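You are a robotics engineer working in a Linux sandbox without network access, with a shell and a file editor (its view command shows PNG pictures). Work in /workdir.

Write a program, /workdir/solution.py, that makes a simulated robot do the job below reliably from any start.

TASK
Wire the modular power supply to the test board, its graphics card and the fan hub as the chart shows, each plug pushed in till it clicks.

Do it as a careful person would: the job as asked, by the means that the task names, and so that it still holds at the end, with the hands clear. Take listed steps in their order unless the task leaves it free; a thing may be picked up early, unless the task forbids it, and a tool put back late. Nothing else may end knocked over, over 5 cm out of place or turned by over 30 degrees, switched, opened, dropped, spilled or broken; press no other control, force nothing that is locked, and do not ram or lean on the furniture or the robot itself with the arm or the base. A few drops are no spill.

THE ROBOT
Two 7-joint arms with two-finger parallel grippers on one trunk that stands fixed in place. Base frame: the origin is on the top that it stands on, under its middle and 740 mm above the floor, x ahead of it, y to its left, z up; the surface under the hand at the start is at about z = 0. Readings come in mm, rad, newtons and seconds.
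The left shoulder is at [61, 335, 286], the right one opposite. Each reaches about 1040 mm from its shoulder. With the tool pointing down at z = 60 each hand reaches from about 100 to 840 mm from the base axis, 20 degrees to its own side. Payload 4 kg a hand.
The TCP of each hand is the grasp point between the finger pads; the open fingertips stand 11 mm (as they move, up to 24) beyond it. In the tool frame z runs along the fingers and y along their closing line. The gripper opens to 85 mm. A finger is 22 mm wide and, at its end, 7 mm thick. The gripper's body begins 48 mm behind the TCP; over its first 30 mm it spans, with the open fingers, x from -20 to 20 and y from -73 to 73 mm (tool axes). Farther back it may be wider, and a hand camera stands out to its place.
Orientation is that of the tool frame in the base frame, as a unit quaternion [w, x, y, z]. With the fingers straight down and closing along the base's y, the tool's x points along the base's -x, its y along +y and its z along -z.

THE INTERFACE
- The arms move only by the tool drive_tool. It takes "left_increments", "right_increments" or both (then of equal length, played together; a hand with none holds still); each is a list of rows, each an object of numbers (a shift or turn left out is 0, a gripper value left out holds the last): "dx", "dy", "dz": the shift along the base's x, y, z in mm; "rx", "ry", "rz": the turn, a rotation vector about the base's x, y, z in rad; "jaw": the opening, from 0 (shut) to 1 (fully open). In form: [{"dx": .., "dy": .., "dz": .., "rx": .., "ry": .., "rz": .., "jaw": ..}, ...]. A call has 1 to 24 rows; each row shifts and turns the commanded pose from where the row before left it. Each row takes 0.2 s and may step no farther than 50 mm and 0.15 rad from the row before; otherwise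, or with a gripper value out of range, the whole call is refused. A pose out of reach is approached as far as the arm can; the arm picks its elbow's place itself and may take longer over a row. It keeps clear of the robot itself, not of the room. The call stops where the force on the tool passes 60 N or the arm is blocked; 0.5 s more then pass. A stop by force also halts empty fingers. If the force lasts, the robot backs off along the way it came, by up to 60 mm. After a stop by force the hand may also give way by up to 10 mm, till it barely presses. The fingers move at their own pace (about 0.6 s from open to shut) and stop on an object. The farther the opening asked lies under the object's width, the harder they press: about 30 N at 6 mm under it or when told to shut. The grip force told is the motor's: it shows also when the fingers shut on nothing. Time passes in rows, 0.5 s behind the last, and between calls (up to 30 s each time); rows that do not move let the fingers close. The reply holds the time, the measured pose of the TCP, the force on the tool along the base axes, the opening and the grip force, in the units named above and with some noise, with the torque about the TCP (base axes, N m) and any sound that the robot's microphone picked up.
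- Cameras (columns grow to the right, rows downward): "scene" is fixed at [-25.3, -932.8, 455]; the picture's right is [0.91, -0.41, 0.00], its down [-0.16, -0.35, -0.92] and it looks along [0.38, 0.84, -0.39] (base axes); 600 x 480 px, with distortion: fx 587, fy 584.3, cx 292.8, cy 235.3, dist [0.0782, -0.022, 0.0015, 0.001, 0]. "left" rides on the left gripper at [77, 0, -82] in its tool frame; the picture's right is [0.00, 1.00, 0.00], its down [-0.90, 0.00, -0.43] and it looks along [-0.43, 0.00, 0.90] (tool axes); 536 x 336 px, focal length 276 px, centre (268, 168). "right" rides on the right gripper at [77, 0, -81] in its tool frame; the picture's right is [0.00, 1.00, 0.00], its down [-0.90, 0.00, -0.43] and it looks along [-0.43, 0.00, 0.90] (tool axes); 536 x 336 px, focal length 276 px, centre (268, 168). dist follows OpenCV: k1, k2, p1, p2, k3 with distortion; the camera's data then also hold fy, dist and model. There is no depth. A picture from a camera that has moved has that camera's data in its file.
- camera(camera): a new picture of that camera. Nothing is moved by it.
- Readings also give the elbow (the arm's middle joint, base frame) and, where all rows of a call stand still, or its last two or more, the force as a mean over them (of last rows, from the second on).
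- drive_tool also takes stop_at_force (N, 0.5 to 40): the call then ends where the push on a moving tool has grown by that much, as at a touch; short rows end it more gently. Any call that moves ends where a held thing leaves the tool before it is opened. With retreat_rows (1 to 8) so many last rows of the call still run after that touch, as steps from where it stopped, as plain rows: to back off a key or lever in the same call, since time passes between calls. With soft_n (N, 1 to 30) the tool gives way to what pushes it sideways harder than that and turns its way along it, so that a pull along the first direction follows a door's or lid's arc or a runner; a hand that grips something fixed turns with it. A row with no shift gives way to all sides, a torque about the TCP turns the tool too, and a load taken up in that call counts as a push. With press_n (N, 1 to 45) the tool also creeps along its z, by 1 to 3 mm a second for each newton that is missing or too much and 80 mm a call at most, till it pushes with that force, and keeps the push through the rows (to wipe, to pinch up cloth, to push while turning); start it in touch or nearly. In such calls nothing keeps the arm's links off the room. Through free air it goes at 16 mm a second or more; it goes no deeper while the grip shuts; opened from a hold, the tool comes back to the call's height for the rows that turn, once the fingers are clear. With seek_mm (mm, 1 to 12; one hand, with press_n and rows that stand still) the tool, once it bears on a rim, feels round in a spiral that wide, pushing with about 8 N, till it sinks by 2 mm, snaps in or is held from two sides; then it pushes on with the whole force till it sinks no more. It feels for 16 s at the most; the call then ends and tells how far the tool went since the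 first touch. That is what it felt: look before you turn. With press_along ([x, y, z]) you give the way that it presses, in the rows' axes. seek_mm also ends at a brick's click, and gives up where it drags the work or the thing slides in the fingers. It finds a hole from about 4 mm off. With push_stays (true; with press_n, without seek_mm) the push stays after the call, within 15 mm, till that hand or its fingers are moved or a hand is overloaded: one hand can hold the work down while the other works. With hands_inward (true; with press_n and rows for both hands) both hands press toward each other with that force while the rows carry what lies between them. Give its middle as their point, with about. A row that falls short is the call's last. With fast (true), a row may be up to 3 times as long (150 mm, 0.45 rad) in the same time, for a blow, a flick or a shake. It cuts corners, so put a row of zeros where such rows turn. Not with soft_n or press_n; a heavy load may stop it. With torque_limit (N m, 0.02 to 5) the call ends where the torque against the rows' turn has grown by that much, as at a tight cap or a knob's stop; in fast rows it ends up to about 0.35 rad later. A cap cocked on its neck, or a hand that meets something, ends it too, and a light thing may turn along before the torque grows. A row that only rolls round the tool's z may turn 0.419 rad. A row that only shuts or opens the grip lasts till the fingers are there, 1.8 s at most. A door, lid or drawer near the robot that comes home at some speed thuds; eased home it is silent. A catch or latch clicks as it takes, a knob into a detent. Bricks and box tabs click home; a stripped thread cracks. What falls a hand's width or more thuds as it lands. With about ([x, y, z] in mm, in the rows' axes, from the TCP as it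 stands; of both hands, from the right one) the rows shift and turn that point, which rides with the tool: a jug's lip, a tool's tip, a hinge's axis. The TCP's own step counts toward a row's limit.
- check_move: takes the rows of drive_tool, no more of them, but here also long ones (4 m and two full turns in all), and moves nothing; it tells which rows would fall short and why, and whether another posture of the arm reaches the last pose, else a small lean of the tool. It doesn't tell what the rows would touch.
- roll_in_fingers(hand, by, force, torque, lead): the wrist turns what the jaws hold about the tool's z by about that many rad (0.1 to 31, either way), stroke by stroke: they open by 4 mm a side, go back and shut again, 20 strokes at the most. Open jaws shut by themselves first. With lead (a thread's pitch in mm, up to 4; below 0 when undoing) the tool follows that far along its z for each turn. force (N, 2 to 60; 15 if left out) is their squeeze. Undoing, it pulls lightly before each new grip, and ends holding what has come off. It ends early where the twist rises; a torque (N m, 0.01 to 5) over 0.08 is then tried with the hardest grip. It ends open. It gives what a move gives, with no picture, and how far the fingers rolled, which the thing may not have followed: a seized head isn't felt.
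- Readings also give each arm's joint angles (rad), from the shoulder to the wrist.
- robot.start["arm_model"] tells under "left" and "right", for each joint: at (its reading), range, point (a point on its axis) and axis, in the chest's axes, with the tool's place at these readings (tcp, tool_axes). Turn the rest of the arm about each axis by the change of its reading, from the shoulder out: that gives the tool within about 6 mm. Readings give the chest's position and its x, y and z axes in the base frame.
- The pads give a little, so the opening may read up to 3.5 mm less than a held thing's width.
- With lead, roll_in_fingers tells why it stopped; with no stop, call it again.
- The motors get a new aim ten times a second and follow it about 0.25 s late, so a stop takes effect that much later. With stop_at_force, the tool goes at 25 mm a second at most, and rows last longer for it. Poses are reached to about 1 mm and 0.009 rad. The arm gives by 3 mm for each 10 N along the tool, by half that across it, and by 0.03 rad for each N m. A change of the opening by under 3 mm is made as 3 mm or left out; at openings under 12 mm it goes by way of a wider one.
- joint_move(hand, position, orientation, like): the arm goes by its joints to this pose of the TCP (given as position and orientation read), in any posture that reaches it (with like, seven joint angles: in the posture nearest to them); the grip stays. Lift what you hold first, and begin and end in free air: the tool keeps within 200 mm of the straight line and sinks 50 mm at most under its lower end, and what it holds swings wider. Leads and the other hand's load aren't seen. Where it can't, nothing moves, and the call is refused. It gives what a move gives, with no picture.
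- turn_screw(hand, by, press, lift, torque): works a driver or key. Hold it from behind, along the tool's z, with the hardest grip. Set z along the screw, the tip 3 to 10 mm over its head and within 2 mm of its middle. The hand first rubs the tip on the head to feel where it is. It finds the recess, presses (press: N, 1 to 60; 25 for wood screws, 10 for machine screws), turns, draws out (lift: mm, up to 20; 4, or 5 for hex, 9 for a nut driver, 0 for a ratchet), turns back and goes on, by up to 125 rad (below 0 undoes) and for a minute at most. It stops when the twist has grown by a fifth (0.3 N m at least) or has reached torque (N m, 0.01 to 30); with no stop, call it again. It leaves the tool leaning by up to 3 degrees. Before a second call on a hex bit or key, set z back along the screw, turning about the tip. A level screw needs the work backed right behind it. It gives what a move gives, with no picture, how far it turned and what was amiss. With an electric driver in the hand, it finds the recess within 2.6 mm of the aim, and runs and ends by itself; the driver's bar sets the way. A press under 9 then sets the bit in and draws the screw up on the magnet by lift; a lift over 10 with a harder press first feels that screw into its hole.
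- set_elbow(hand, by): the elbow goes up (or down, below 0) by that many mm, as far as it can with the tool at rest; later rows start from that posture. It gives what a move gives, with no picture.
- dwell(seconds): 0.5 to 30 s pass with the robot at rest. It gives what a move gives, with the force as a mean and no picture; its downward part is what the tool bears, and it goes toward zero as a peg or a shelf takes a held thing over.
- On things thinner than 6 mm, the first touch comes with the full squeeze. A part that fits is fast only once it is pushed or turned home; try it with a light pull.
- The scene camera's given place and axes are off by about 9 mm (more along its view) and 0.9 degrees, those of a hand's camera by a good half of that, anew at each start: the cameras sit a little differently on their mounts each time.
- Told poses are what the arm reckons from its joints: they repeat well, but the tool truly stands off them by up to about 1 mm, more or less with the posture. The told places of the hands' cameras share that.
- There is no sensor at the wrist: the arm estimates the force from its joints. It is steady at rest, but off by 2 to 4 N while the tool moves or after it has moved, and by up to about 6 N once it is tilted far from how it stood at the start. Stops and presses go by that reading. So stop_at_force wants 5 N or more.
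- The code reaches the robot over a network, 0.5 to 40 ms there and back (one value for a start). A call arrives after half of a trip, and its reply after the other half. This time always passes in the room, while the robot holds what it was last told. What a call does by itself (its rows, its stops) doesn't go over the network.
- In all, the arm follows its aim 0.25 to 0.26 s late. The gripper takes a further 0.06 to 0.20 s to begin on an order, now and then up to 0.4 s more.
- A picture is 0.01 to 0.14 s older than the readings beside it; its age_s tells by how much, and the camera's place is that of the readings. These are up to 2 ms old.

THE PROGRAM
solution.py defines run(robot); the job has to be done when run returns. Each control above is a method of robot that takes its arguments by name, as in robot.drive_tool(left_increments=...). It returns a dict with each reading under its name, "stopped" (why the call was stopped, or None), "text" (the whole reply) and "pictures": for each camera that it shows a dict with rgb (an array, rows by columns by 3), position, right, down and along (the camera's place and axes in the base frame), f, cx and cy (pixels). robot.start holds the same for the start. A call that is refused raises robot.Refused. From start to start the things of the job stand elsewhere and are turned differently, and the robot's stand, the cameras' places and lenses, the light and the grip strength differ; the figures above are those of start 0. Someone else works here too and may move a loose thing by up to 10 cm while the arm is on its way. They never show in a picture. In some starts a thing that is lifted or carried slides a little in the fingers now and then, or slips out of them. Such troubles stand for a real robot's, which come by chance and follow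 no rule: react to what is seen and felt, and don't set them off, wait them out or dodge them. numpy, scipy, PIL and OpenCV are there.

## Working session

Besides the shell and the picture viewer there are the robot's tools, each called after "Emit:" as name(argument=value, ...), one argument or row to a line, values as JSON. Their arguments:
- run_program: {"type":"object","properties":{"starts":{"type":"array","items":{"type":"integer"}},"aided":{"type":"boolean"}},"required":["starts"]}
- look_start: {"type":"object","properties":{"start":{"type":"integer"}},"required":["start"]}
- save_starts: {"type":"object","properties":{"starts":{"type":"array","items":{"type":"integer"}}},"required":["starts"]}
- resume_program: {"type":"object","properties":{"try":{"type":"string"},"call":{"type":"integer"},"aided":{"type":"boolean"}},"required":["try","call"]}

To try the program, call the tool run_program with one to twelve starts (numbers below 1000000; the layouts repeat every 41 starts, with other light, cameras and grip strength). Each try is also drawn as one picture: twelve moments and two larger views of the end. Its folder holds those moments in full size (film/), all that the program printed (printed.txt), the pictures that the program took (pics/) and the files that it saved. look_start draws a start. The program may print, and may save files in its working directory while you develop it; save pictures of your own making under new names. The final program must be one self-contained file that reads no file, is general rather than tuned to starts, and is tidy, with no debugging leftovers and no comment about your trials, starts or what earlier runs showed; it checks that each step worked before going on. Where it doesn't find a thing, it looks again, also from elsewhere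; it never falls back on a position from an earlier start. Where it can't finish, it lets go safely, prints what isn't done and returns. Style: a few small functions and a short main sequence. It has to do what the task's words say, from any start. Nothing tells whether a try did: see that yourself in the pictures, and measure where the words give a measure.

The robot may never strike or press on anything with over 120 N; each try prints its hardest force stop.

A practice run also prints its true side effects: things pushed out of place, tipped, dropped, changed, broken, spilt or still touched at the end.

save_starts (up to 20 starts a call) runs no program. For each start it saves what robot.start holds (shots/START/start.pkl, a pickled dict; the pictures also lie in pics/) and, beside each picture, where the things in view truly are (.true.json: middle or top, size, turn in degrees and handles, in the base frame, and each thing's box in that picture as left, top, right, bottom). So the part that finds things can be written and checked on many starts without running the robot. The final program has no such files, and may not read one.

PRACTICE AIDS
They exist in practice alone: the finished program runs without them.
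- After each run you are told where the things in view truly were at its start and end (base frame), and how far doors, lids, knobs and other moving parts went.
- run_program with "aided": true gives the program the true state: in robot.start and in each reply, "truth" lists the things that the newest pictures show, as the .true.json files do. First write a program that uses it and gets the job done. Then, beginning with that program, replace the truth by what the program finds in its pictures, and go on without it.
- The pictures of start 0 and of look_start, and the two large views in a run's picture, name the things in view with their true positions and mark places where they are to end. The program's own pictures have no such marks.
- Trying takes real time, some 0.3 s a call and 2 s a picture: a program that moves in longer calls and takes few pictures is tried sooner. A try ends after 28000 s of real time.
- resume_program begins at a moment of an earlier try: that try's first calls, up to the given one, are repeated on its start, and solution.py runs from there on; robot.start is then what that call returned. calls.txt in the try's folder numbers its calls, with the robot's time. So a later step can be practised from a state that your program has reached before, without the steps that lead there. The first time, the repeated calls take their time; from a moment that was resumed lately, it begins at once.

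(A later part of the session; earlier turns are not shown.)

```bash
cd /workdir && cat p5_cell.py p6_plugs.py
```

```text
# ---------------------------------------------------------------- the work cell

UP = (0, 0, 1)
SURROUNDINGS = {(name, colour): Shape(carried(inv(T), fixture.parts), 2, 35 if name == 'test board' else 45)
                for name, fixture in FIXTURES.items() for colour, T in fixture.sockets.items()}


class Cell:
    """The robot and what it knows of the things around it."""

    def __init__(self, robot):
        self.robot, self.last, self.sounds = robot, robot.start, []
        self.things, self.seated, self.keep_out = {}, {}, [(pose(), UNSEEN)]
        self.left, self.right = self.arms = Arm(self, 'left'), Arm(self, 'right')

    def call(self, what, **arguments):
        try:
            self.last = getattr(self.robot, what)(**arguments)
        except self.robot.Refused as reason:
            raise Trouble(f'a move was refused: {reason}')
        self.sounds.append(str(self.last.get('heard', '')))
        return self.last

    def heard(self, sound, since):
        return sum(sounds.count(sound) for sounds in self.sounds[since:])

    def known(self, arms=None, fixtures=True):
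        """The poses and boxes of what the cameras are expected to show."""
        hands = [(arm.tool, hand_parts(arm.width)) for arm in arms or self.arms]
        return hands + [*self.seated.values()] + [*self.things.values()] * fixtures

    def clearance(self, points, table=True):
        """The distance from points to the table, the things on it and the robot's mast."""
        x, y, z = np.moveaxis(points, -1, 0)
        mast = np.stack([40 - 0.35 * (np.clip(z, 100, 700) - 100), 0 * y, np.minimum(z, 700)], -1)
        gaps = np.minimum(z if table else np.inf, norm(points - mast, axis=-1) - 45)
        loop = [(self.things['power supply'][0], BLACK_LOOP)] if sum(colour == 'black' for _, colour in self.seated) == 2 else []
        for T, parts in [*self.things.values(), *self.seated.values(), *self.keep_out, *loop]:
            gaps = np.minimum(gaps, parts_gap(points @ inv(T)[:3, :3].T + inv(T)[:3, 3], parts))
        return gaps

    def hidden(self, point, eyes, arm):
        """From which eyes a known thing or the arm's hand covers the point."""
        ways = (eyes - point).astype('f')
        return np.any([ray_hits(apply(inv(T), point), ways @ T[:3, :3], part) < 1 for T, parts in self.known([arm]) for part in parts], 0)

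    def take_turn(self, point):
        """The arm on the side of a point, with the other one out of its way."""
        arm = self.left if point[1] > 0 else self.right
        arm.other.retire()
        return arm

    def done(self, job):
        return (job.fixture, job.colour) in self.seated

    def socket(self, job):
        return self.things[job.fixture][0] @ FIXTURES[job.fixture].sockets[job.colour]


def parts_gap(points, parts):
    low, high = np.array([(part.low, part.high) for part in parts], 'f').transpose(1, 2, 0)
    out = [np.maximum(low[k] - points[..., k, None].astype('f'), points[..., k, None].astype('f') - high[k]) for k in range(3)]
    return (np.sqrt(sum(np.maximum(k, 0) ** 2 for k in out)) + np.minimum(np.maximum(np.maximum(out[0], out[1]), out[2]), 0)).min(-1)


def quality(shape, views, T):
    """The shares of a shape's edges and colours that the views bear out."""
    edges, colours, rims, faces = sum(view.score(shape, T[None, None], 0) for view in views).ravel()
    return edges / (rims + 20), colours / (faces + 20)


def calibrate(arm, targets):
    """Takes pictures from above, and finds from them the colour of the mat and, by the fingers, how the camera truly sits."""
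    shots = [(arm.look(np.array(target), 400, UP), arm.tool) for target in targets]
    arm.tint = np.median([mat_tint(view.picture['rgb']) for view, _ in shots], 0)
    seeds = nudge(random.normal(size=(3000, 6)) * [6, 6, 9, 0, 0, 0], np.zeros(3))
    fingers, _ = fit(Shape(pads(arm.width), 2), [View(view.picture, arm.lens, arm.tint) for view, _ in shots], seeds,
                     [1, 1, 1, 0.2, 0.2, 0.2], fading(2.5, 40), straying(pose(), [6, 6, 6, 0.4, 0.4, 0.4]), most=40)
    arm.lens = inv(fingers[0]) @ arm.lens
    return [View(view.picture, tool @ arm.lens, arm.tint, [(tool, hand_parts(85))]) for view, tool in shots]


def survey(cell):
    """Finds the fixtures and the chart from above, and gives each arm a place to wait at."""
    views = [view for arm in cell.arms for view in calibrate(arm, [(300, 130 * arm.side, 0), (380, 220 * arm.side, 0), (300, 330 * arm.side, 0)])]
    shape, grid = Shape(BENCH, 20), np.mgrid[280:700:25, -400:150:25, 0:1].reshape(3, -1).T
    bench = fit(shape, views, pose(grid), [1, 1, 0, 0, 0, 0.3], fading(12, 12), most=4)[0][0]
    print('bench', six(bench), np.round(quality(shape, views, bench), 2))  # dbg
    if quality(shape, views, bench)[1] < 0.2:
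        raise Trouble('the power supply and the test board were not found')
    seeds = bench @ nudge(random.uniform(-1, 1, (1500, 6)) * [60, 70, 0, 0, 0, 12] + [0, 305, 0, 0, 0, 0], np.zeros(3))
    chart = fit(Shape(CHART_FOOT, 8), views, seeds, [1, 3, 0, 0, 0, 0.4], fading(6, 12), most=6)[0][0]
    cell.things = {name: (bench @ fixture.place, fixture.parts) for name, fixture in FIXTURES.items()}
    cell.things['chart'], cell.keep_out = (chart @ CHART_LEAN, CHART), [(bench, WALLS)]
    for arm in cell.arms:
        waits = [arm.plan([pose([250, y * arm.side, 400], turn('ZY', 0, 180))]) for y in ((430, 400) if arm.side > 0 else (580, 550))]
        arm.rest = min(waits, key=lambda wait: wait[0])[1][0]
        arm.retire()


def measure_fixture(cell, job, slant=0.5):
    """Looks at the job's socket from close by, slanting off its axis, and corrects the pose of its fixture. Returns the views."""
    socket, (T, parts) = cell.socket(job), cell.things[job.fixture]
    arm, shape = cell.take_turn(socket[:3, 3]), Shape(parts, 2 if job.fixture == 'fan hub' else 5)
    ways = unit(UP - 0.65 / slant * socket[:3, 0]) + [(0, -0.35, 0), (0, 0.35, 0)] - slant * socket[2, 0] * socket[:3, 2]
    shots = [(arm.look(socket[:3, 3], 170, way), cell.known(fixtures=False)) for way in ways]
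    views = [view.among(rest) for view, rest in shots]
    seeds = T @ nudge(random.normal(size=(100, 6)) * [4, 4, 0, 0, 0, 0.5], np.zeros(3))
    found = fit(shape, views, seeds, [1, 1, 0, 0, 0, 0.3], fading(2, 14), straying(T, [4, 4, 1, 1, 1, 0.4]), most=4)[0][0]
    print(' fixture', job.fixture, six(found), six(inv(T) @ found), np.round(quality(shape, views, found), 2))  # dbg
    cell.things[job.fixture] = found, parts
    return [view.among(rest + [*cell.things.values()]) for view, rest in shots]


def locate_socket(job, arm, view):
    """Where the job's socket appears to be in a view, in which the arm holds a plug before it."""
    socket = arm.cell.socket(job)
    view = view.among(arm.cell.known(fixtures=False) + [(arm.plug, plug_parts(job.colour))])
    seeds = socket @ pose(random.normal(size=(150, 3)) * 2)
    return fit(SURROUNDINGS[job.fixture, job.colour], [view], seeds, [1, 1, 1, 0, 0, 0], fading(1, 10), straying(socket, [1.5] * 6, [view]), most=3)[0][0]


# ---------------------------------------------------------------- finding plugs

PLUGS = {colour: Shape(plug_parts(colour), 2 if colour != 'black' else 2.5) for colour in WIDTH}
CORNERS = {colour: [p for part in plug_parts(colour) for p in itertools.product(*zip(part.low, part.high))] for colour in WIDTH}
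HEART = np.array([-3., 0, 1])


def spots(cell, colour, views, low, high, step):
    """The points between two corners at which the views agree best on a lump of a plug's colour."""
    def votes(what, blur):
        evidence, seen = np.array([view.glance(what, points, blur) for view in views]).transpose(1, 0, 2)
        return ((evidence + 1) * seen).sum(0) / np.maximum(seen.sum(0), 2)
    points = np.mgrid[tuple(slice(a, b, step) for a, b in zip(low, high))].reshape(3, -1).T.astype(float)
    points = points[votes(colour, 4.5) > 0.65 + 0.003 * points[:, 2]]
    points, found = points[cell.clearance(points) > 1], []
    worth = votes(colour, 4.5) - 0.3 * votes(colour, 10 + WIDTH[colour] / 2) - 0.004 * points[:, 2]
    if colour == 'white':  # So much else is white that its yellow lead must show beside it.
        worth += 2 * np.minimum(votes(STRANDS[colour], 14), 0.5)
    while len(points) and len(found) < 8:
        near = norm(points - points[worth.argmax()], axis=1) < 14 + WIDTH[colour] / 2
        found.append(points[near & (worth > worth.max() - 0.2)].mean(0))
        points, worth = points[~near], worth[~near]
    return found


def fit_plug(colour, views, spot):
    """The pose of the plug at a spot, however it lies. One that seems to hover just over the table is set down on it."""
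    shape, wide, n = PLUGS[colour], WIDTH[colour], 2000
    axes = np.concatenate([Rot.random(n // 2, random).as_matrix(), turn('ZYX', *(random.normal(size=(3, n // 2)) * [[500], [10], [20]]))])
    seeds = pose(spot + random.normal(size=(n, 3)) * 2, axes) @ pose(random.normal(size=(n, 1)) * [0, wide / 5, 0] - HEART)
    height = lambda poses: apply(poses, CORNERS[colour])[..., 2].min(-1)
    sunk = lambda poses: 4 * np.minimum(height(poses) + 0.5, 0) ** 2
    seeds[:, 2, 3] -= np.minimum(height(seeds), 0)
    spread = [1, wide / 20, 1, 4, 4, 2 + 30 / wide]
    best = fit(shape, views, seeds, spread, fading(2.2, 10), sunk, most=40, keep=4)[0][0]
    flips = [pose([-3.5 * (end > 0), y, 0], turn('xz', roll, end)) for roll in (0, 90, 180, 270) for end in (0, 180) for y in (-wide / 5, 0, wide / 5)]
    P = fit(shape, views, best @ flips, spread, fading(1.2, 14), sunk, most=24, keep=8)[0][0]
    sight = np.mean([view.camera[:3, 3] for view in views], 0) - P[:3, 3]
    return P, pose(-sight / sight[2] * height(P) * (height(P) < 3)) @ P


def plugs_near(arm, colour, spot, most, strict):
    """Looks closely at a spot and at the plugs around it. Returns their poses and the views."""
    views, aims, found = [], [], []
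    for _ in range(3):
        aims.append(spot)
        views.append(arm.look(spot, 165, (-0.3, 0.3 * arm.side, 1)))
        views.append(arm.look(spot, 165, UP, views[-1:]))
        points = spots(arm.cell, colour, views, np.maximum(aims[0] - [90, 90, 40], [70, -1e3, 4]), aims[0] + [90, 90, 30], 3)[:most + 1]
        spot = next((point for point in points[:most] if norm(aims - point, axis=1).min() > 35), None)
        if spot is None:
            break
    for point in points:
        seen, P = fit_plug(colour, views, point)
        edges, colours = quality(PLUGS[colour], views, seen)
        note('plug', colour, P, round(seen[2, 3] - P[2, 3], 1), round(edges, 2), round(colours, 2))  # dbg
        if edges * (colours + 0.3) > strict and all(norm(change(P, other)[0]) > 12 for other in found):
            found.append(P)
            if len(found) == most:
                break
    return found, views


def find_plugs(cell, job):
    """Searches for the lead's loose plugs, where it is expected first and then over the whole table. Yields them with their views."""
    job.views, visited = [], [(0, 0, 0)]
    for middle in (job.near, job.near + random.normal(size=3) * [60, 60, 0], (300, -330, 0), (300, 330, 0), (330, 0, 0)):
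        arm = cell.take_turn(middle)
        with suppress(Trouble):
            job.views = job.views[-4:] + [arm.look(np.array(middle), 370, (0, 0.3 * side, 1)) for side in (arm.side, -arm.side)]
            fresh = [spot for spot in spots(cell, job.colour, job.views, (90, -650, 6), (640, 650, 130), 5) if norm(visited - spot, axis=1).min() > 50
                     and (job.anchor is None or norm(spot - job.anchor[:3, 3]) < LEAD[job.colour])]
            for spot in fresh[:2]:
                note('spot', job.colour, pose(spot))  # dbg
                visited.append(spot)
                yield plugs_near(cell.take_turn(spot), job.colour, spot, 2 if job.anchor is None else 1, 0.19 * 0.75 ** job.vain_searches)


def refit(colour, views, P, doubt):
    """The pose of a plug that is expected at P, give or take `doubt`. A single view must make a strong case for a large change."""
    def search(doubt):
        seeds = P @ nudge(random.normal(size=(800, 6)) * doubt * np.linspace(0, 2, 800)[:, None], HEART)
        poses, worths = fit(PLUGS[colour], views, seeds, np.minimum(doubt, [1, 1, 1, 4, 4, 3]), fading(max(1, doubt[2] / 3), 14), straying(P, doubt, views), most=10)
        return poses[0], worths[0]
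    (close, worth), (far, more) = search(np.minimum(doubt, [0.6, 0.6, 0.6, 1.5, 1.5, 1.5])), search(np.array(doubt))
    found = far if more > (max(worth + 18, 10) if len(views) == 1 else worth) else close
    note('refit', colour, found, six(inv(P) @ found), round(worth), round(more), np.round(quality(PLUGS[colour], views, found), 2))  # dbg
    return found


def trace(cell, colour, views, P):
    """Points 10 mm apart along a lead, from the back of its plug on."""
    bends, n = np.zeros((12, 3)), 1000
    for spread in (0.15, 0.12, 0.1, 0.08, 0.06, 0.04, 0.03):
        tried = bends + random.normal(size=(n, 12, 3)) * spread * random.random((n, 1, 1))
        points = apply(P, [-13., 0, 0]) + 10 * np.cumsum(unit(np.cumsum(tried, 1) - P[:3, 0]), 1)
        evidence, seen = np.array([view.glance(STRANDS[colour], points.reshape(-1, 3), 15 * spread + 1) for view in views]).transpose(1, 0, 2)
        worth = ((evidence + 0.6) * seen).sum(0).reshape(n, -1) - 10 * (tried ** 2).sum(2) + 0.3 * np.minimum(cell.clearance(points) - 2, 0)
        bends = tried[(best := np.argsort(-worth.sum(1)))[:15]].mean(0)
    borne_out = ((evidence + 0.65) * seen).sum(0).reshape(n, -1)[best[0]] > 0
    return points[best[0]][:np.argmin([*(borne_out[1:] | borne_out[:-1]), False]) + 1]


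def plug_in_socket(job, views):
    """The pose of a plug that is seen in the job's socket, by the lead that comes out of it; else None."""
    near = straying(job.socket @ ahead(-4), [2.5, 0.7, 0.7, 1.5, 3, 1.5])
    penalty = lambda poses: near(poses) + 10 * np.maximum((inv(job.socket) @ poses)[..., 0, 3], 0) ** 2
    P = fit(PLUGS[job.colour], views, [job.socket @ ahead(x) for x in np.arange(-8, 0, 0.5)], [1, 0.7, 0.7, 1, 2, 1], fading(0.6, 8), penalty, most=4)[0][0]
    evidence, seen = np.array([view.glance(STRANDS[job.colour], apply(P, np.mgrid[-44:-28:2, -2:3:2, 0:1].reshape(3, -1).T), 1.5) for view in views]).transpose(1, 0, 2)
    sign = np.where(seen, evidence, -0.7).mean() + 2 * quality(PLUGS[job.colour], views, P)[0]
    print('  in socket?', round(float(sign), 2), six(inv(job.socket) @ P))  # dbg
    return P if sign > -0.2 else None
```

```bash
cd /workdir && cat p7_plan.py
```

```text
# ---------------------------------------------------------------- choosing grips and ways

PLAY = 7
HALF_TURN = pose(axes=turn('z', 180))


def leaning(lean, roll=0):
    """A tool that points down at a plug's latch, leant towards its lead and rolled about it."""
    return pose(axes=turn('XYX', roll, -lean, 180))


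def finger_points(width):
    """Points on the fingers, both shut on that width and open around it."""
    pad = [(x, y, z) for x in (-11, -5.5, 0, 5.5, 11) for y in (0.5, PLAY + 7) for z in (0, 7, 16, 27)]
    link = [(x * side, PLAY + y, z) for side in (-1, 1) for x, y, z in ((8, 15, 9), (8, 15, 22), (14, 22, 38), (14, 0, 38), (14, 24, 52))]
    return np.array([(x, side * (width / 2 + y), tip(width) - z) for x, y, z in pad + link for side in (-1, 1)])


def grip_table(colour, kind):
    """Tool poses in a plug's frame that hold it by the sides of its body, by the sides of its nose, or flat by its nose and latch."""
    half, nose, stiff = WIDTH[colour] / 2, NOSE[colour], colour == 'black'
    (rear, fore), high, width, frame = {'body': ((-13, 0), 5, 2 * half, pose()), 'nose': ((2, 9.5), nose, 2 * half - 2.8, pose()),
                                         'flat': ((2, 8), 3.5, nose + 8.6, pose([0, 0, 4.3 - nose / 2], turn('x', 90)))}[kind]
    face = np.mgrid[rear + 0.25:fore:0.5, 0:1, -high + 0.25:high:0.5].reshape(3, -1).T
    spared, table = np.mgrid[-28:2.1, 0:1, -high - 1:high + 1.1].reshape(3, -1).T, []
    for lean, aside, deep in itertools.product(range(-180, 180, 10), np.arange(-10.5, 11, 1.5), range(10)):
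        G = ahead((rear + fore) / 2) @ leaning(lean) @ pose([aside, 0, deep - tip(width)])
        under = lambda points, rim: ((np.abs((local := apply(inv(G), points))[:, 0]) < 11 - rim) & (local[:, 2] < tip(width) - rim)).sum() / 4
        area = under(face, 0.6)
        if area > 15 and (kind == 'body' or not under(spared, 0)):
            weak = (40 + 30 * stiff) / np.sqrt(area) + abs(aside) / 20 + 12 * stiff * max(0, 1 - abs(lean - 90) / 35)
            front = apply(G, [(x, 0, tip(width)) for x in span(11)])[:, 0].max()
            table.append(Record(pose=frame @ G, width=width, kind=kind, lean=lean, weak=weak, front=front))
    return table


GRIPS = {(colour, kind): grip_table(colour, kind) for colour in WIDTH for kind in ('body', 'nose', 'flat')}


def lead_grips(colour, P, lead, k):
    """Grips on the k-th point of the lead of a plug at P."""
    way, width = unit(lead[k - 1] - lead[k + 1]), WIRE[colour]
    side = unit(np.cross(UP, way))
    frame = inv(P) @ pose(lead[k], np.c_[way, side, np.cross(way, side)])
    return [Record(pose=frame @ leaning(lean, roll) @ pose([0, 0, deep - tip(width)]), width=width, kind='lead', lean=lean, weak=10 + k / 2 + 16 / deep + abs(roll) / 20)
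            for lean in range(-45, 46, 15) for roll in (-40, -20, 0, 20, 40) for deep in (2, 4, 7, 11)]


def grip_costs(cell, grips, P, margin=0.4):
    """How badly each grip points or crowds the things around a plug at P."""
    tools, costs = P @ np.array([grip.pose for grip in grips]), np.full(len(grips), float(BLOCKED))
    some = tools[:, 2, 2] < margin / 20 - 0.32
    fingers = apply(tools[some], finger_points(grips[0].width))
    gaps = cell.clearance(fingers).min(1)
    costs[some] = crowding(gaps - margin, 4) / 3 + BLOCKED * (gaps < margin) + 3 * (1 + tools[some, 2, 2])
    if grips[0].kind == 'lead':
        costs[some] += 3 * crowding(cell.clearance(fingers, table=False).min(1), 12)
    return costs


def blinds(grip):
    """Whether the hand's camera, with this grip, cannot see both the plug's nose and the socket before it."""
    x, _, z = apply(grip, [77., 0, -82])
    return not 22 < abs(np.degrees(np.arctan2(-x, z)) % 360 - 90) < 85


def best_grips(cell, grips, *poses):
    """For each lean the grip that does best at all these poses of the plug, with the camera on either side."""
    costs, best = sum(grip_costs(cell, grips, P) for P in poses) + [grip.weak for grip in grips], {}
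    for k in np.argsort(costs)[:(costs < BLOCKED).sum()]:
        best.setdefault(grips[k].lean, k)
    return [Record(**{**vars(grips[k]), 'pose': G, 'cost': costs[k] + 7 * (grips[k].kind == 'body' and blinds(G))})
            for k in list(best.values())[:10] for G in (grips[k].pose, grips[k].pose @ HALF_TURN)]


def rolled(P, offset, play):
    """The poses that jaws can roll a plug into by at most `play` degrees, if they meet its sides or, with an offset of 90 degrees, its faces."""
    roll = (np.degrees(np.arctan2(P[2, 1], P[2, 2])) + offset + 90) % 180 - 90
    if abs(P[2, 0]) > 0.85:
        return [P]
    return [P @ pose(axes=turn('x', jaws - roll)) for jaws in 3 * np.unique(np.round(np.clip([-18, 0, 18, roll * (abs(roll) > 18)], roll - play, roll + play) / 3)) if abs(jaws) < 62]


def route(cell, start, goal):
    """Plug poses from a start to a goal, over the things and the leads between them."""
    for height in range(min(55 + 20 * len(cell.seated), 135), 220, 25):
        a, b = (raised(P, max(0, height - P[2, 3])) for P in (start, goal))
        if cell.clearance(np.linspace(a[:3, 3], b[:3, 3], 20)).min() > 30:
            break
    return np.array([P for P, after in ((a, start), (b, goal)) if P[2, 3] > after[2, 3] + 5] + [goal])


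def approach(cell, P, socket):
    return np.array([P, *route(cell, P, socket @ ahead(-32)), socket])


def strain(job, grip, poses):
    """A cost for plug poses that would pull at the lead's other end, given that the lead needs room to bend."""
    if job.anchor is None:
        return np.zeros(len(poses))
    bend = 7.5 * WIRE[job.colour]
    held, spare = (grip.pose[:3, 3], -15) if grip.kind == 'lead' else ([-bend, 0, 0], 10)
    return crowding(LEAD[job.colour] + spare - bend - norm(held) - norm(apply(poses, held) - apply(job.anchor, [-bend, 0, 0]), axis=-1), 70)


def poised(tool, gap):
    """Where a hand comes from to take something that lies: partly from behind and mostly from above."""
    return pose(gap * unit([0, 0, 2.] - tool[:3, 2])) @ tool


def hands_apart(grip, takes):
    """The gaps between a hand with this grip on a plug and the other hand with each of those."""
    tools = inv(grip.pose) @ np.array([take.pose for take in takes])
    balls, fingers = apply(tools, HAND_BALLS[:, :3]), apply(tools, finger_points(takes[0].width))
    gaps = norm(balls[:, :, None] - HAND_BALLS[:, :3], axis=-1) - HAND_BALLS[:, 3:] - HAND_BALLS[:, 3]
    return np.min([gaps.min((1, 2)) / 2, *(parts_gap(fingers, hand_parts(grip.width + play)).min(1) for play in (0, 2 * PLAY))], 0)


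def socket_grips(cell, job):
    """The grips that suit the job's socket, each with the effort that it takes either arm to bring it there.

    Some stay far back on the plug, to leave room for another hand. The stiff black lead gives way towards the latch's far side only."""
    grips = [grip for grip in GRIPS[job.colour, 'body'] if job.colour != 'black' or grip.lean <= 90]
    takes = {take.pose.tobytes(): take for limit in (30, -2, -5) for take in best_grips(cell, [grip for grip in grips if grip.front < limit], job.socket)}
    way = approach(cell, job.socket @ ahead(-32), job.socket)[-3:]
    for take in takes.values():
        take.efforts = {arm: arm.plan(way @ take.pose, None, [arm.other.rest])[0] for arm in cell.arms}
    return list(takes.values())


def take_costs(job, taker, grip):
    """What it costs an arm to take a plug that is held by this grip with each of the grips that suit the socket."""
    gaps = hands_apart(grip, job.takes)
    costs = [take.cost + take.efforts[taker] / (1 + (take.efforts[taker] < BLOCKED)) for take in job.takes]
    return costs + crowding(gaps - 1.5, 4) / 2 + BLOCKED * ((gaps < 1.5) | (grip.kind in ('body', 'lead')))


def standoff(tool):
    """Where a hand waits before it takes a plug from the other one."""
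    return tool @ pose([22, 0, -60])


def plan_direct(job, arm, grip, P, q):
    """The cost of taking the held plug from P straight into the socket."""
    cost = grip_costs(arm.cell, [grip], job.socket @ ahead(-3), -3)[0]
    if grip.kind != 'body' or cost >= BLOCKED:
        return BLOCKED
    return cost + arm.plan(between(*approach(arm.cell, P, job.socket) @ grip.pose), q, [arm.other.rest])[0]


def plan_handover(job, giver, grip, P, q, tries=20):
    """The best place and grip for the other hand to take the plug over and bring it to the socket."""
    cell, taker, n = giver.cell, giver.other, 30000
    takes, best = take_costs(job, taker, grip), Record(cost=BLOCKED)
    if takes.min() >= BLOCKED:
        return best
    which = random.choice(np.flatnonzero(takes < BLOCKED), n)
    twists = Rot.from_rotvec(random.normal(size=(n, 3)) * random.uniform(0.3, 1.3, (n, 1))) * Rot.from_rotvec(random.random((n, 1)) * change(P, job.socket)[1])
    places = pose((P[:3, 3] + job.socket[:3, 3]) / 2 * [1, 1, 0] + random.uniform([-160, -200, 90], [120, 200, 220], (n, 3)), twists.as_matrix() @ P[:3, :3])
    gives, tools = places @ grip.pose, places @ np.array([take.pose for take in job.takes])[which]
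    detour = (angle(places, P) + angle(places, job.socket) - angle(P, job.socket)) * WIRE[job.colour]
    costs = (takes[which] + detour / 3 + BLOCKED * (detour > 24) + strain(job, grip, places)
             + sum(norm(places[:, :3, 3] - T[:3, 3], axis=1) for T in (P, job.socket)) / 100 + 2 * angle(P, job.socket)
             + 8 * (np.maximum(gives[:, 2, 2] + 0.7, 0) + np.maximum(tools[:, 2, 2] + 0.7, 0) + np.abs(tools[:, 2, 1]) / 2) + 6 * (tools[:, 2, 0] < 0))
    wrists = [apply(T, [0, 0, -HAND]) for T in (gives, tools)]
    costs += crowding((wrists[1] - wrists[0])[:, 1] * taker.side, 250) + sum(arm.stretch(wrist) for arm, wrist in zip((giver, taker), wrists))
    few = np.argsort(costs)[:3000]
    costs[few] += crowding(cell.clearance(places[few, :3, 3]) - 45, 50)
    for k in few[np.argsort(costs[few] + giver.roughly(gives[few]) + taker.roughly(standoff(tools[few])))[:tries]]:
        cost, chain = giver.plan(between(P @ grip.pose, *route(cell, P, places[k]) @ grip.pose), q, [taker.rest])
        if costs[k] + cost < best.cost:
            path = [standoff(tools[k]), tools[k]] + between(*approach(cell, places[k], job.socket) @ job.takes[which[k]].pose)
            more, postures = taker.plan(path, None, [chain[-1], chain[-1], giver.rest])
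            if costs[k] + cost + more < best.cost:
                best = Record(cost=costs[k] + cost + more, place=places[k], tool=tools[k], posture=postures[0])
    return best


def choose_take(job, giver):
    """The grip with which the waiting hand can best take the plug, as it now sits in the other one, and bring it to the socket."""
    taker, P = giver.other, giver.plug
    costs = take_costs(job, taker, giver.grip) + [15 * angle(P @ take.pose, taker.tool) for take in job.takes]
    for k in np.argsort(costs)[:min(8, (costs < BLOCKED).sum())]:
        there, onward = between(taker.tool, P @ job.takes[k].pose), between(*approach(giver.cell, P, job.socket) @ job.takes[k].pose)
        if taker.plan(there + onward, taker.joints, [giver.joints] * len(there) + [giver.rest])[0] < BLOCKED:
            return job.takes[k]
    raise Trouble('the plug has turned in the fingers')


def clutter(views, points):
    """The share of points that something loose lies on."""
    evidence, seen = np.array([view.glance('wire', points.reshape(-1, 3), 0) for view in views]).transpose(1, 0, 2)
    return np.clip(np.where(seen, evidence, 0.3).min(0), 0, 1).reshape(points.shape[:-1]).mean(-1)


def at_socket(job, P):
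    return norm(change(P, job.socket)[0]) < 22 and angle(P, job.socket) < 0.7


def holds(cell, job, plug, views):
    """The ways to hold a plug: what the grip is for, the plug's pose once it is held, and the grips."""
    if at_socket(job, plug):
        yield 'socket', plug, best_grips(cell, GRIPS[job.colour, 'body'], plug, job.socket)
        return
    for P in rolled(plug, 90, 30):
        yield 'handover', P, best_grips(cell, GRIPS[job.colour, 'flat'], P)
    for P in rolled(plug, 0, 75 * NOSE[job.colour] / WIDTH[job.colour] * (job.colour != 'black')):
        yield 'socket', P, best_grips(cell, GRIPS[job.colour, 'body'], P, job.socket)
        yield 'handover', P, best_grips(cell, GRIPS[job.colour, 'nose'], P)
        yield 'table', P, best_grips(cell, GRIPS[job.colour, 'body'], P)[:6]
    lead = trace(cell, job.colour, views, plug)
    for k in range(1, len(lead) - 1):
        yield 'table', plug, best_grips(cell, lead_grips(job.colour, plug, lead, k), plug)[:8]


def pick_options(cell, job, plug, views):
    """The grips on a plug that either arm can reach, with their costs."""
    for use, P, grips in holds(cell, job, plug, views):
        onward = approach(cell, P, job.socket) if use == 'socket' else np.array([P, raised(P, 80)])
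        for grip, arm in itertools.product(grips, job.arms):
            tool = P @ grip.pose
            later = take_costs(job, arm.other, grip).min() if use == 'handover' else 0
            if later + arm.roughly(tool[None])[0] < BLOCKED:
                effort, chain = arm.plan([poised(tool, 60), tool] + between(*onward @ grip.pose), None, [arm.other.rest])
                landing = [(x, side * (grip.width / 2 + y), tip(grip.width)) for x in (-10, -5, 0, 5, 10) for y in (4, 9, 14) for side in (-1, 1)]
                cost = (grip.cost + 40 * clutter(views, apply(tool, landing)) + norm(change(plug, job.socket)[0]) / 8 + 25 * angle(P, plug)
                        + (use == 'socket') * (20 + WIDTH[job.colour] / 2) * abs(P[2, 0] - job.socket[2, 0])
                        + sum(3 + 10 * (angle(T, tool) < 0.15) + 6 * (norm(change(T, tool)[0]) < 15) for kind, T in job.tried if kind == grip.kind))
                if effort < BLOCKED:
                    yield Record(use=use, cost=cost, effort=effort, later=later, arm=arm, grip=grip, plug=plug, held=P, postures=chain)


def plan_pick(cell, job, plugs, views):
    """Which plug to take, with which hand, grip and posture; None if no hand can get at one."""
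    options, best = [option for plug in plugs for option in pick_options(cell, job, plug, views)], Record(total=np.inf)
    options.sort(key=lambda option: option.cost + option.effort + option.later)
    for (use, extra), arm in itertools.product((('socket', 0), ('handover', 0), ('table', 85)), cell.arms):
        for option in [option for option in options if option.use == use and option.arm is arm][:5]:
            if option.cost + option.later + extra < best.total:
                start = (job, arm, option.grip, option.held, option.postures[1])
                onward = 10 * (arm.side * job.home[1] < 0) if use == 'table' else plan_direct(*start) if use == 'socket' else plan_handover(*start).cost
                option.total = option.cost + option.effort / 2 + extra + onward
                print('  option', use, arm.name, option.grip.kind, option.grip.lean, option.grip.pose[:3, 0].round(1), round(option.grip.pose[0, 3]), round(option.cost, 1), round(option.effort, 1), round(option.total, 1))  # dbg
                best = min(best, option, key=lambda option: option.total)
    return best if options else None


def plan_lift(job, arm):
    """Two tool poses: one from which the held plug's whole lead hangs free, and one as high over the free table."""
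    places = np.array([arm.plug[:3, 3], job.home * [1, 1.45, 0]]) * [1, 1, 0] + [0, 0, LEAD[job.colour] + 50]
    tilts = Rot.from_rotvec(np.cumsum(random.normal(size=(150, 2, 3)) * 0.6, 1).reshape(-1, 3)).as_matrix().reshape(-1, 2, 3, 3)
    return min(pose(places, tilts @ arm.tool[:3, :3]), key=lambda way: arm.plan(between(arm.tool, *way), arm.joints)[0] + 3 * way[1, 2, 2])


def retake_costs(job, cell, places):
    """A rough cost of taking a plug from each place again, even if it comes to lie a little turned.

    For an upright socket it is taken by its nose, and best by the arm that its latch is to face."""
    level = pose(places[:, :3, 3] * [1, 1, 0] + [0, 0, 5.3], turn('z', np.degrees(np.arctan2(places[:, 1, 0], places[:, 0, 0]))))
    roomiest, upright = level[cell.clearance(level[:, :3, 3], table=False).argmax()], job.socket[2, 0] < -0.5
    grips = best_grips(cell, GRIPS[job.colour, 'nose'], roomiest) if upright else best_grips(cell, GRIPS[job.colour, 'body'], roomiest, job.socket)
    costs = [np.full(len(level), 70)]
    for grip in grips[:12]:
        turned = [level @ pose(axes=turn('z', yaw)) for yaw in (0, -8, 12)]
        fingers = [grip_costs(cell, [grip] * len(P), P) for P in turned]
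        for arm in cell.arms:
            exact, *others = [arm.roughly(P @ grip.pose) + cost for P, cost in zip(turned, fingers)]
            onward = 40 * max(0, -arm.side * job.socket[1, 2]) if upright else arm.roughly((job.socket @ grip.pose)[None])
            costs.append(exact + np.minimum(others, 30).sum(0) / 3 + onward + grip.cost / 2)
    return np.min(costs, 0) + 2 * angle(level, job.socket)


def plan_lay_down(job, arm):
    """Tool poses that bring the held plug to a free place on the table, where it is easy to take again.

    A stiff lead lets it lie only where it points away from the hinge, the point at which the lead bends."""
    cell, P, n = arm.cell, arm.plug, 30000
    tilts = random.uniform([0, -20, -180], [360, 50, 180], (n, 3)) * np.c_[np.ones(n), np.repeat(random.random((n, 1)) < 0.5, 2, 1)]
    places = pose(random.uniform(np.clip(P[:3, 3] - 280, [130, -540, 0], [600, 540, 0]), np.clip(P[:3, 3] + 280, [130, -540, 0], [600, 540, 0]), (n, 3)), turn('ZYX', *tilts.T))
    places[:, 2, 3] += 2 - apply(places, np.r_[CORNERS[job.colour], apply(arm.grip.pose, finger_points(arm.grip.width))])[..., 2].min(1)
    costs = (angle(places, P) * (WIRE[job.colour] / 6) ** 2 + norm(places[:, :3, 3] - job.home, axis=1) / 60 + 2 * strain(job, arm.grip, places) + 10 * norm(places[:, 2, :3] - UP, axis=1)
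             + 10 * np.maximum((places @ arm.grip.pose)[:, 2, 2] + 0.7, 0) + 4 * crowding(cell.clearance(places[:, :3, 3], table=False) - 30, 50))
    sway = (places[:, :3, 3] - job.hinge) * [1, 1, 0]
    costs += (WIRE[job.colour] / 6) ** 4 * (norm(places[:, :3, 0] - unit(sway), axis=1) + np.maximum(1 - norm(sway, axis=1) / 90, 0))
    places, costs = places[np.argsort(costs)[:1200]], np.sort(costs)[:1200]
    around = places[:, None, :3, 3] * [1, 1, 0] + np.mgrid[-45:46:15, -45:46:15, 3:4].reshape(3, -1).T
    costs += 50 * clutter(job.views, around) + arm.roughly(raised(places @ arm.grip.pose, 40)) + retake_costs(job, cell, places) / (1 + (job.colour != 'black'))
    part = arm.grip.pose if arm.grip.kind == 'lead' else pose()
    ways = [np.array([*route(cell, P @ part, raised(places[k] @ part, 15)) @ inv(part), places[k]]) for k in np.argsort(costs)[:12]]
    efforts = [arm.plan(between(arm.tool, *way @ arm.grip.pose), arm.joints)[0] + strain(job, arm.grip, way).max() for way in ways]
    return ways[np.argmin(np.sort(costs)[:12] + efforts)] @ arm.grip.pose
```

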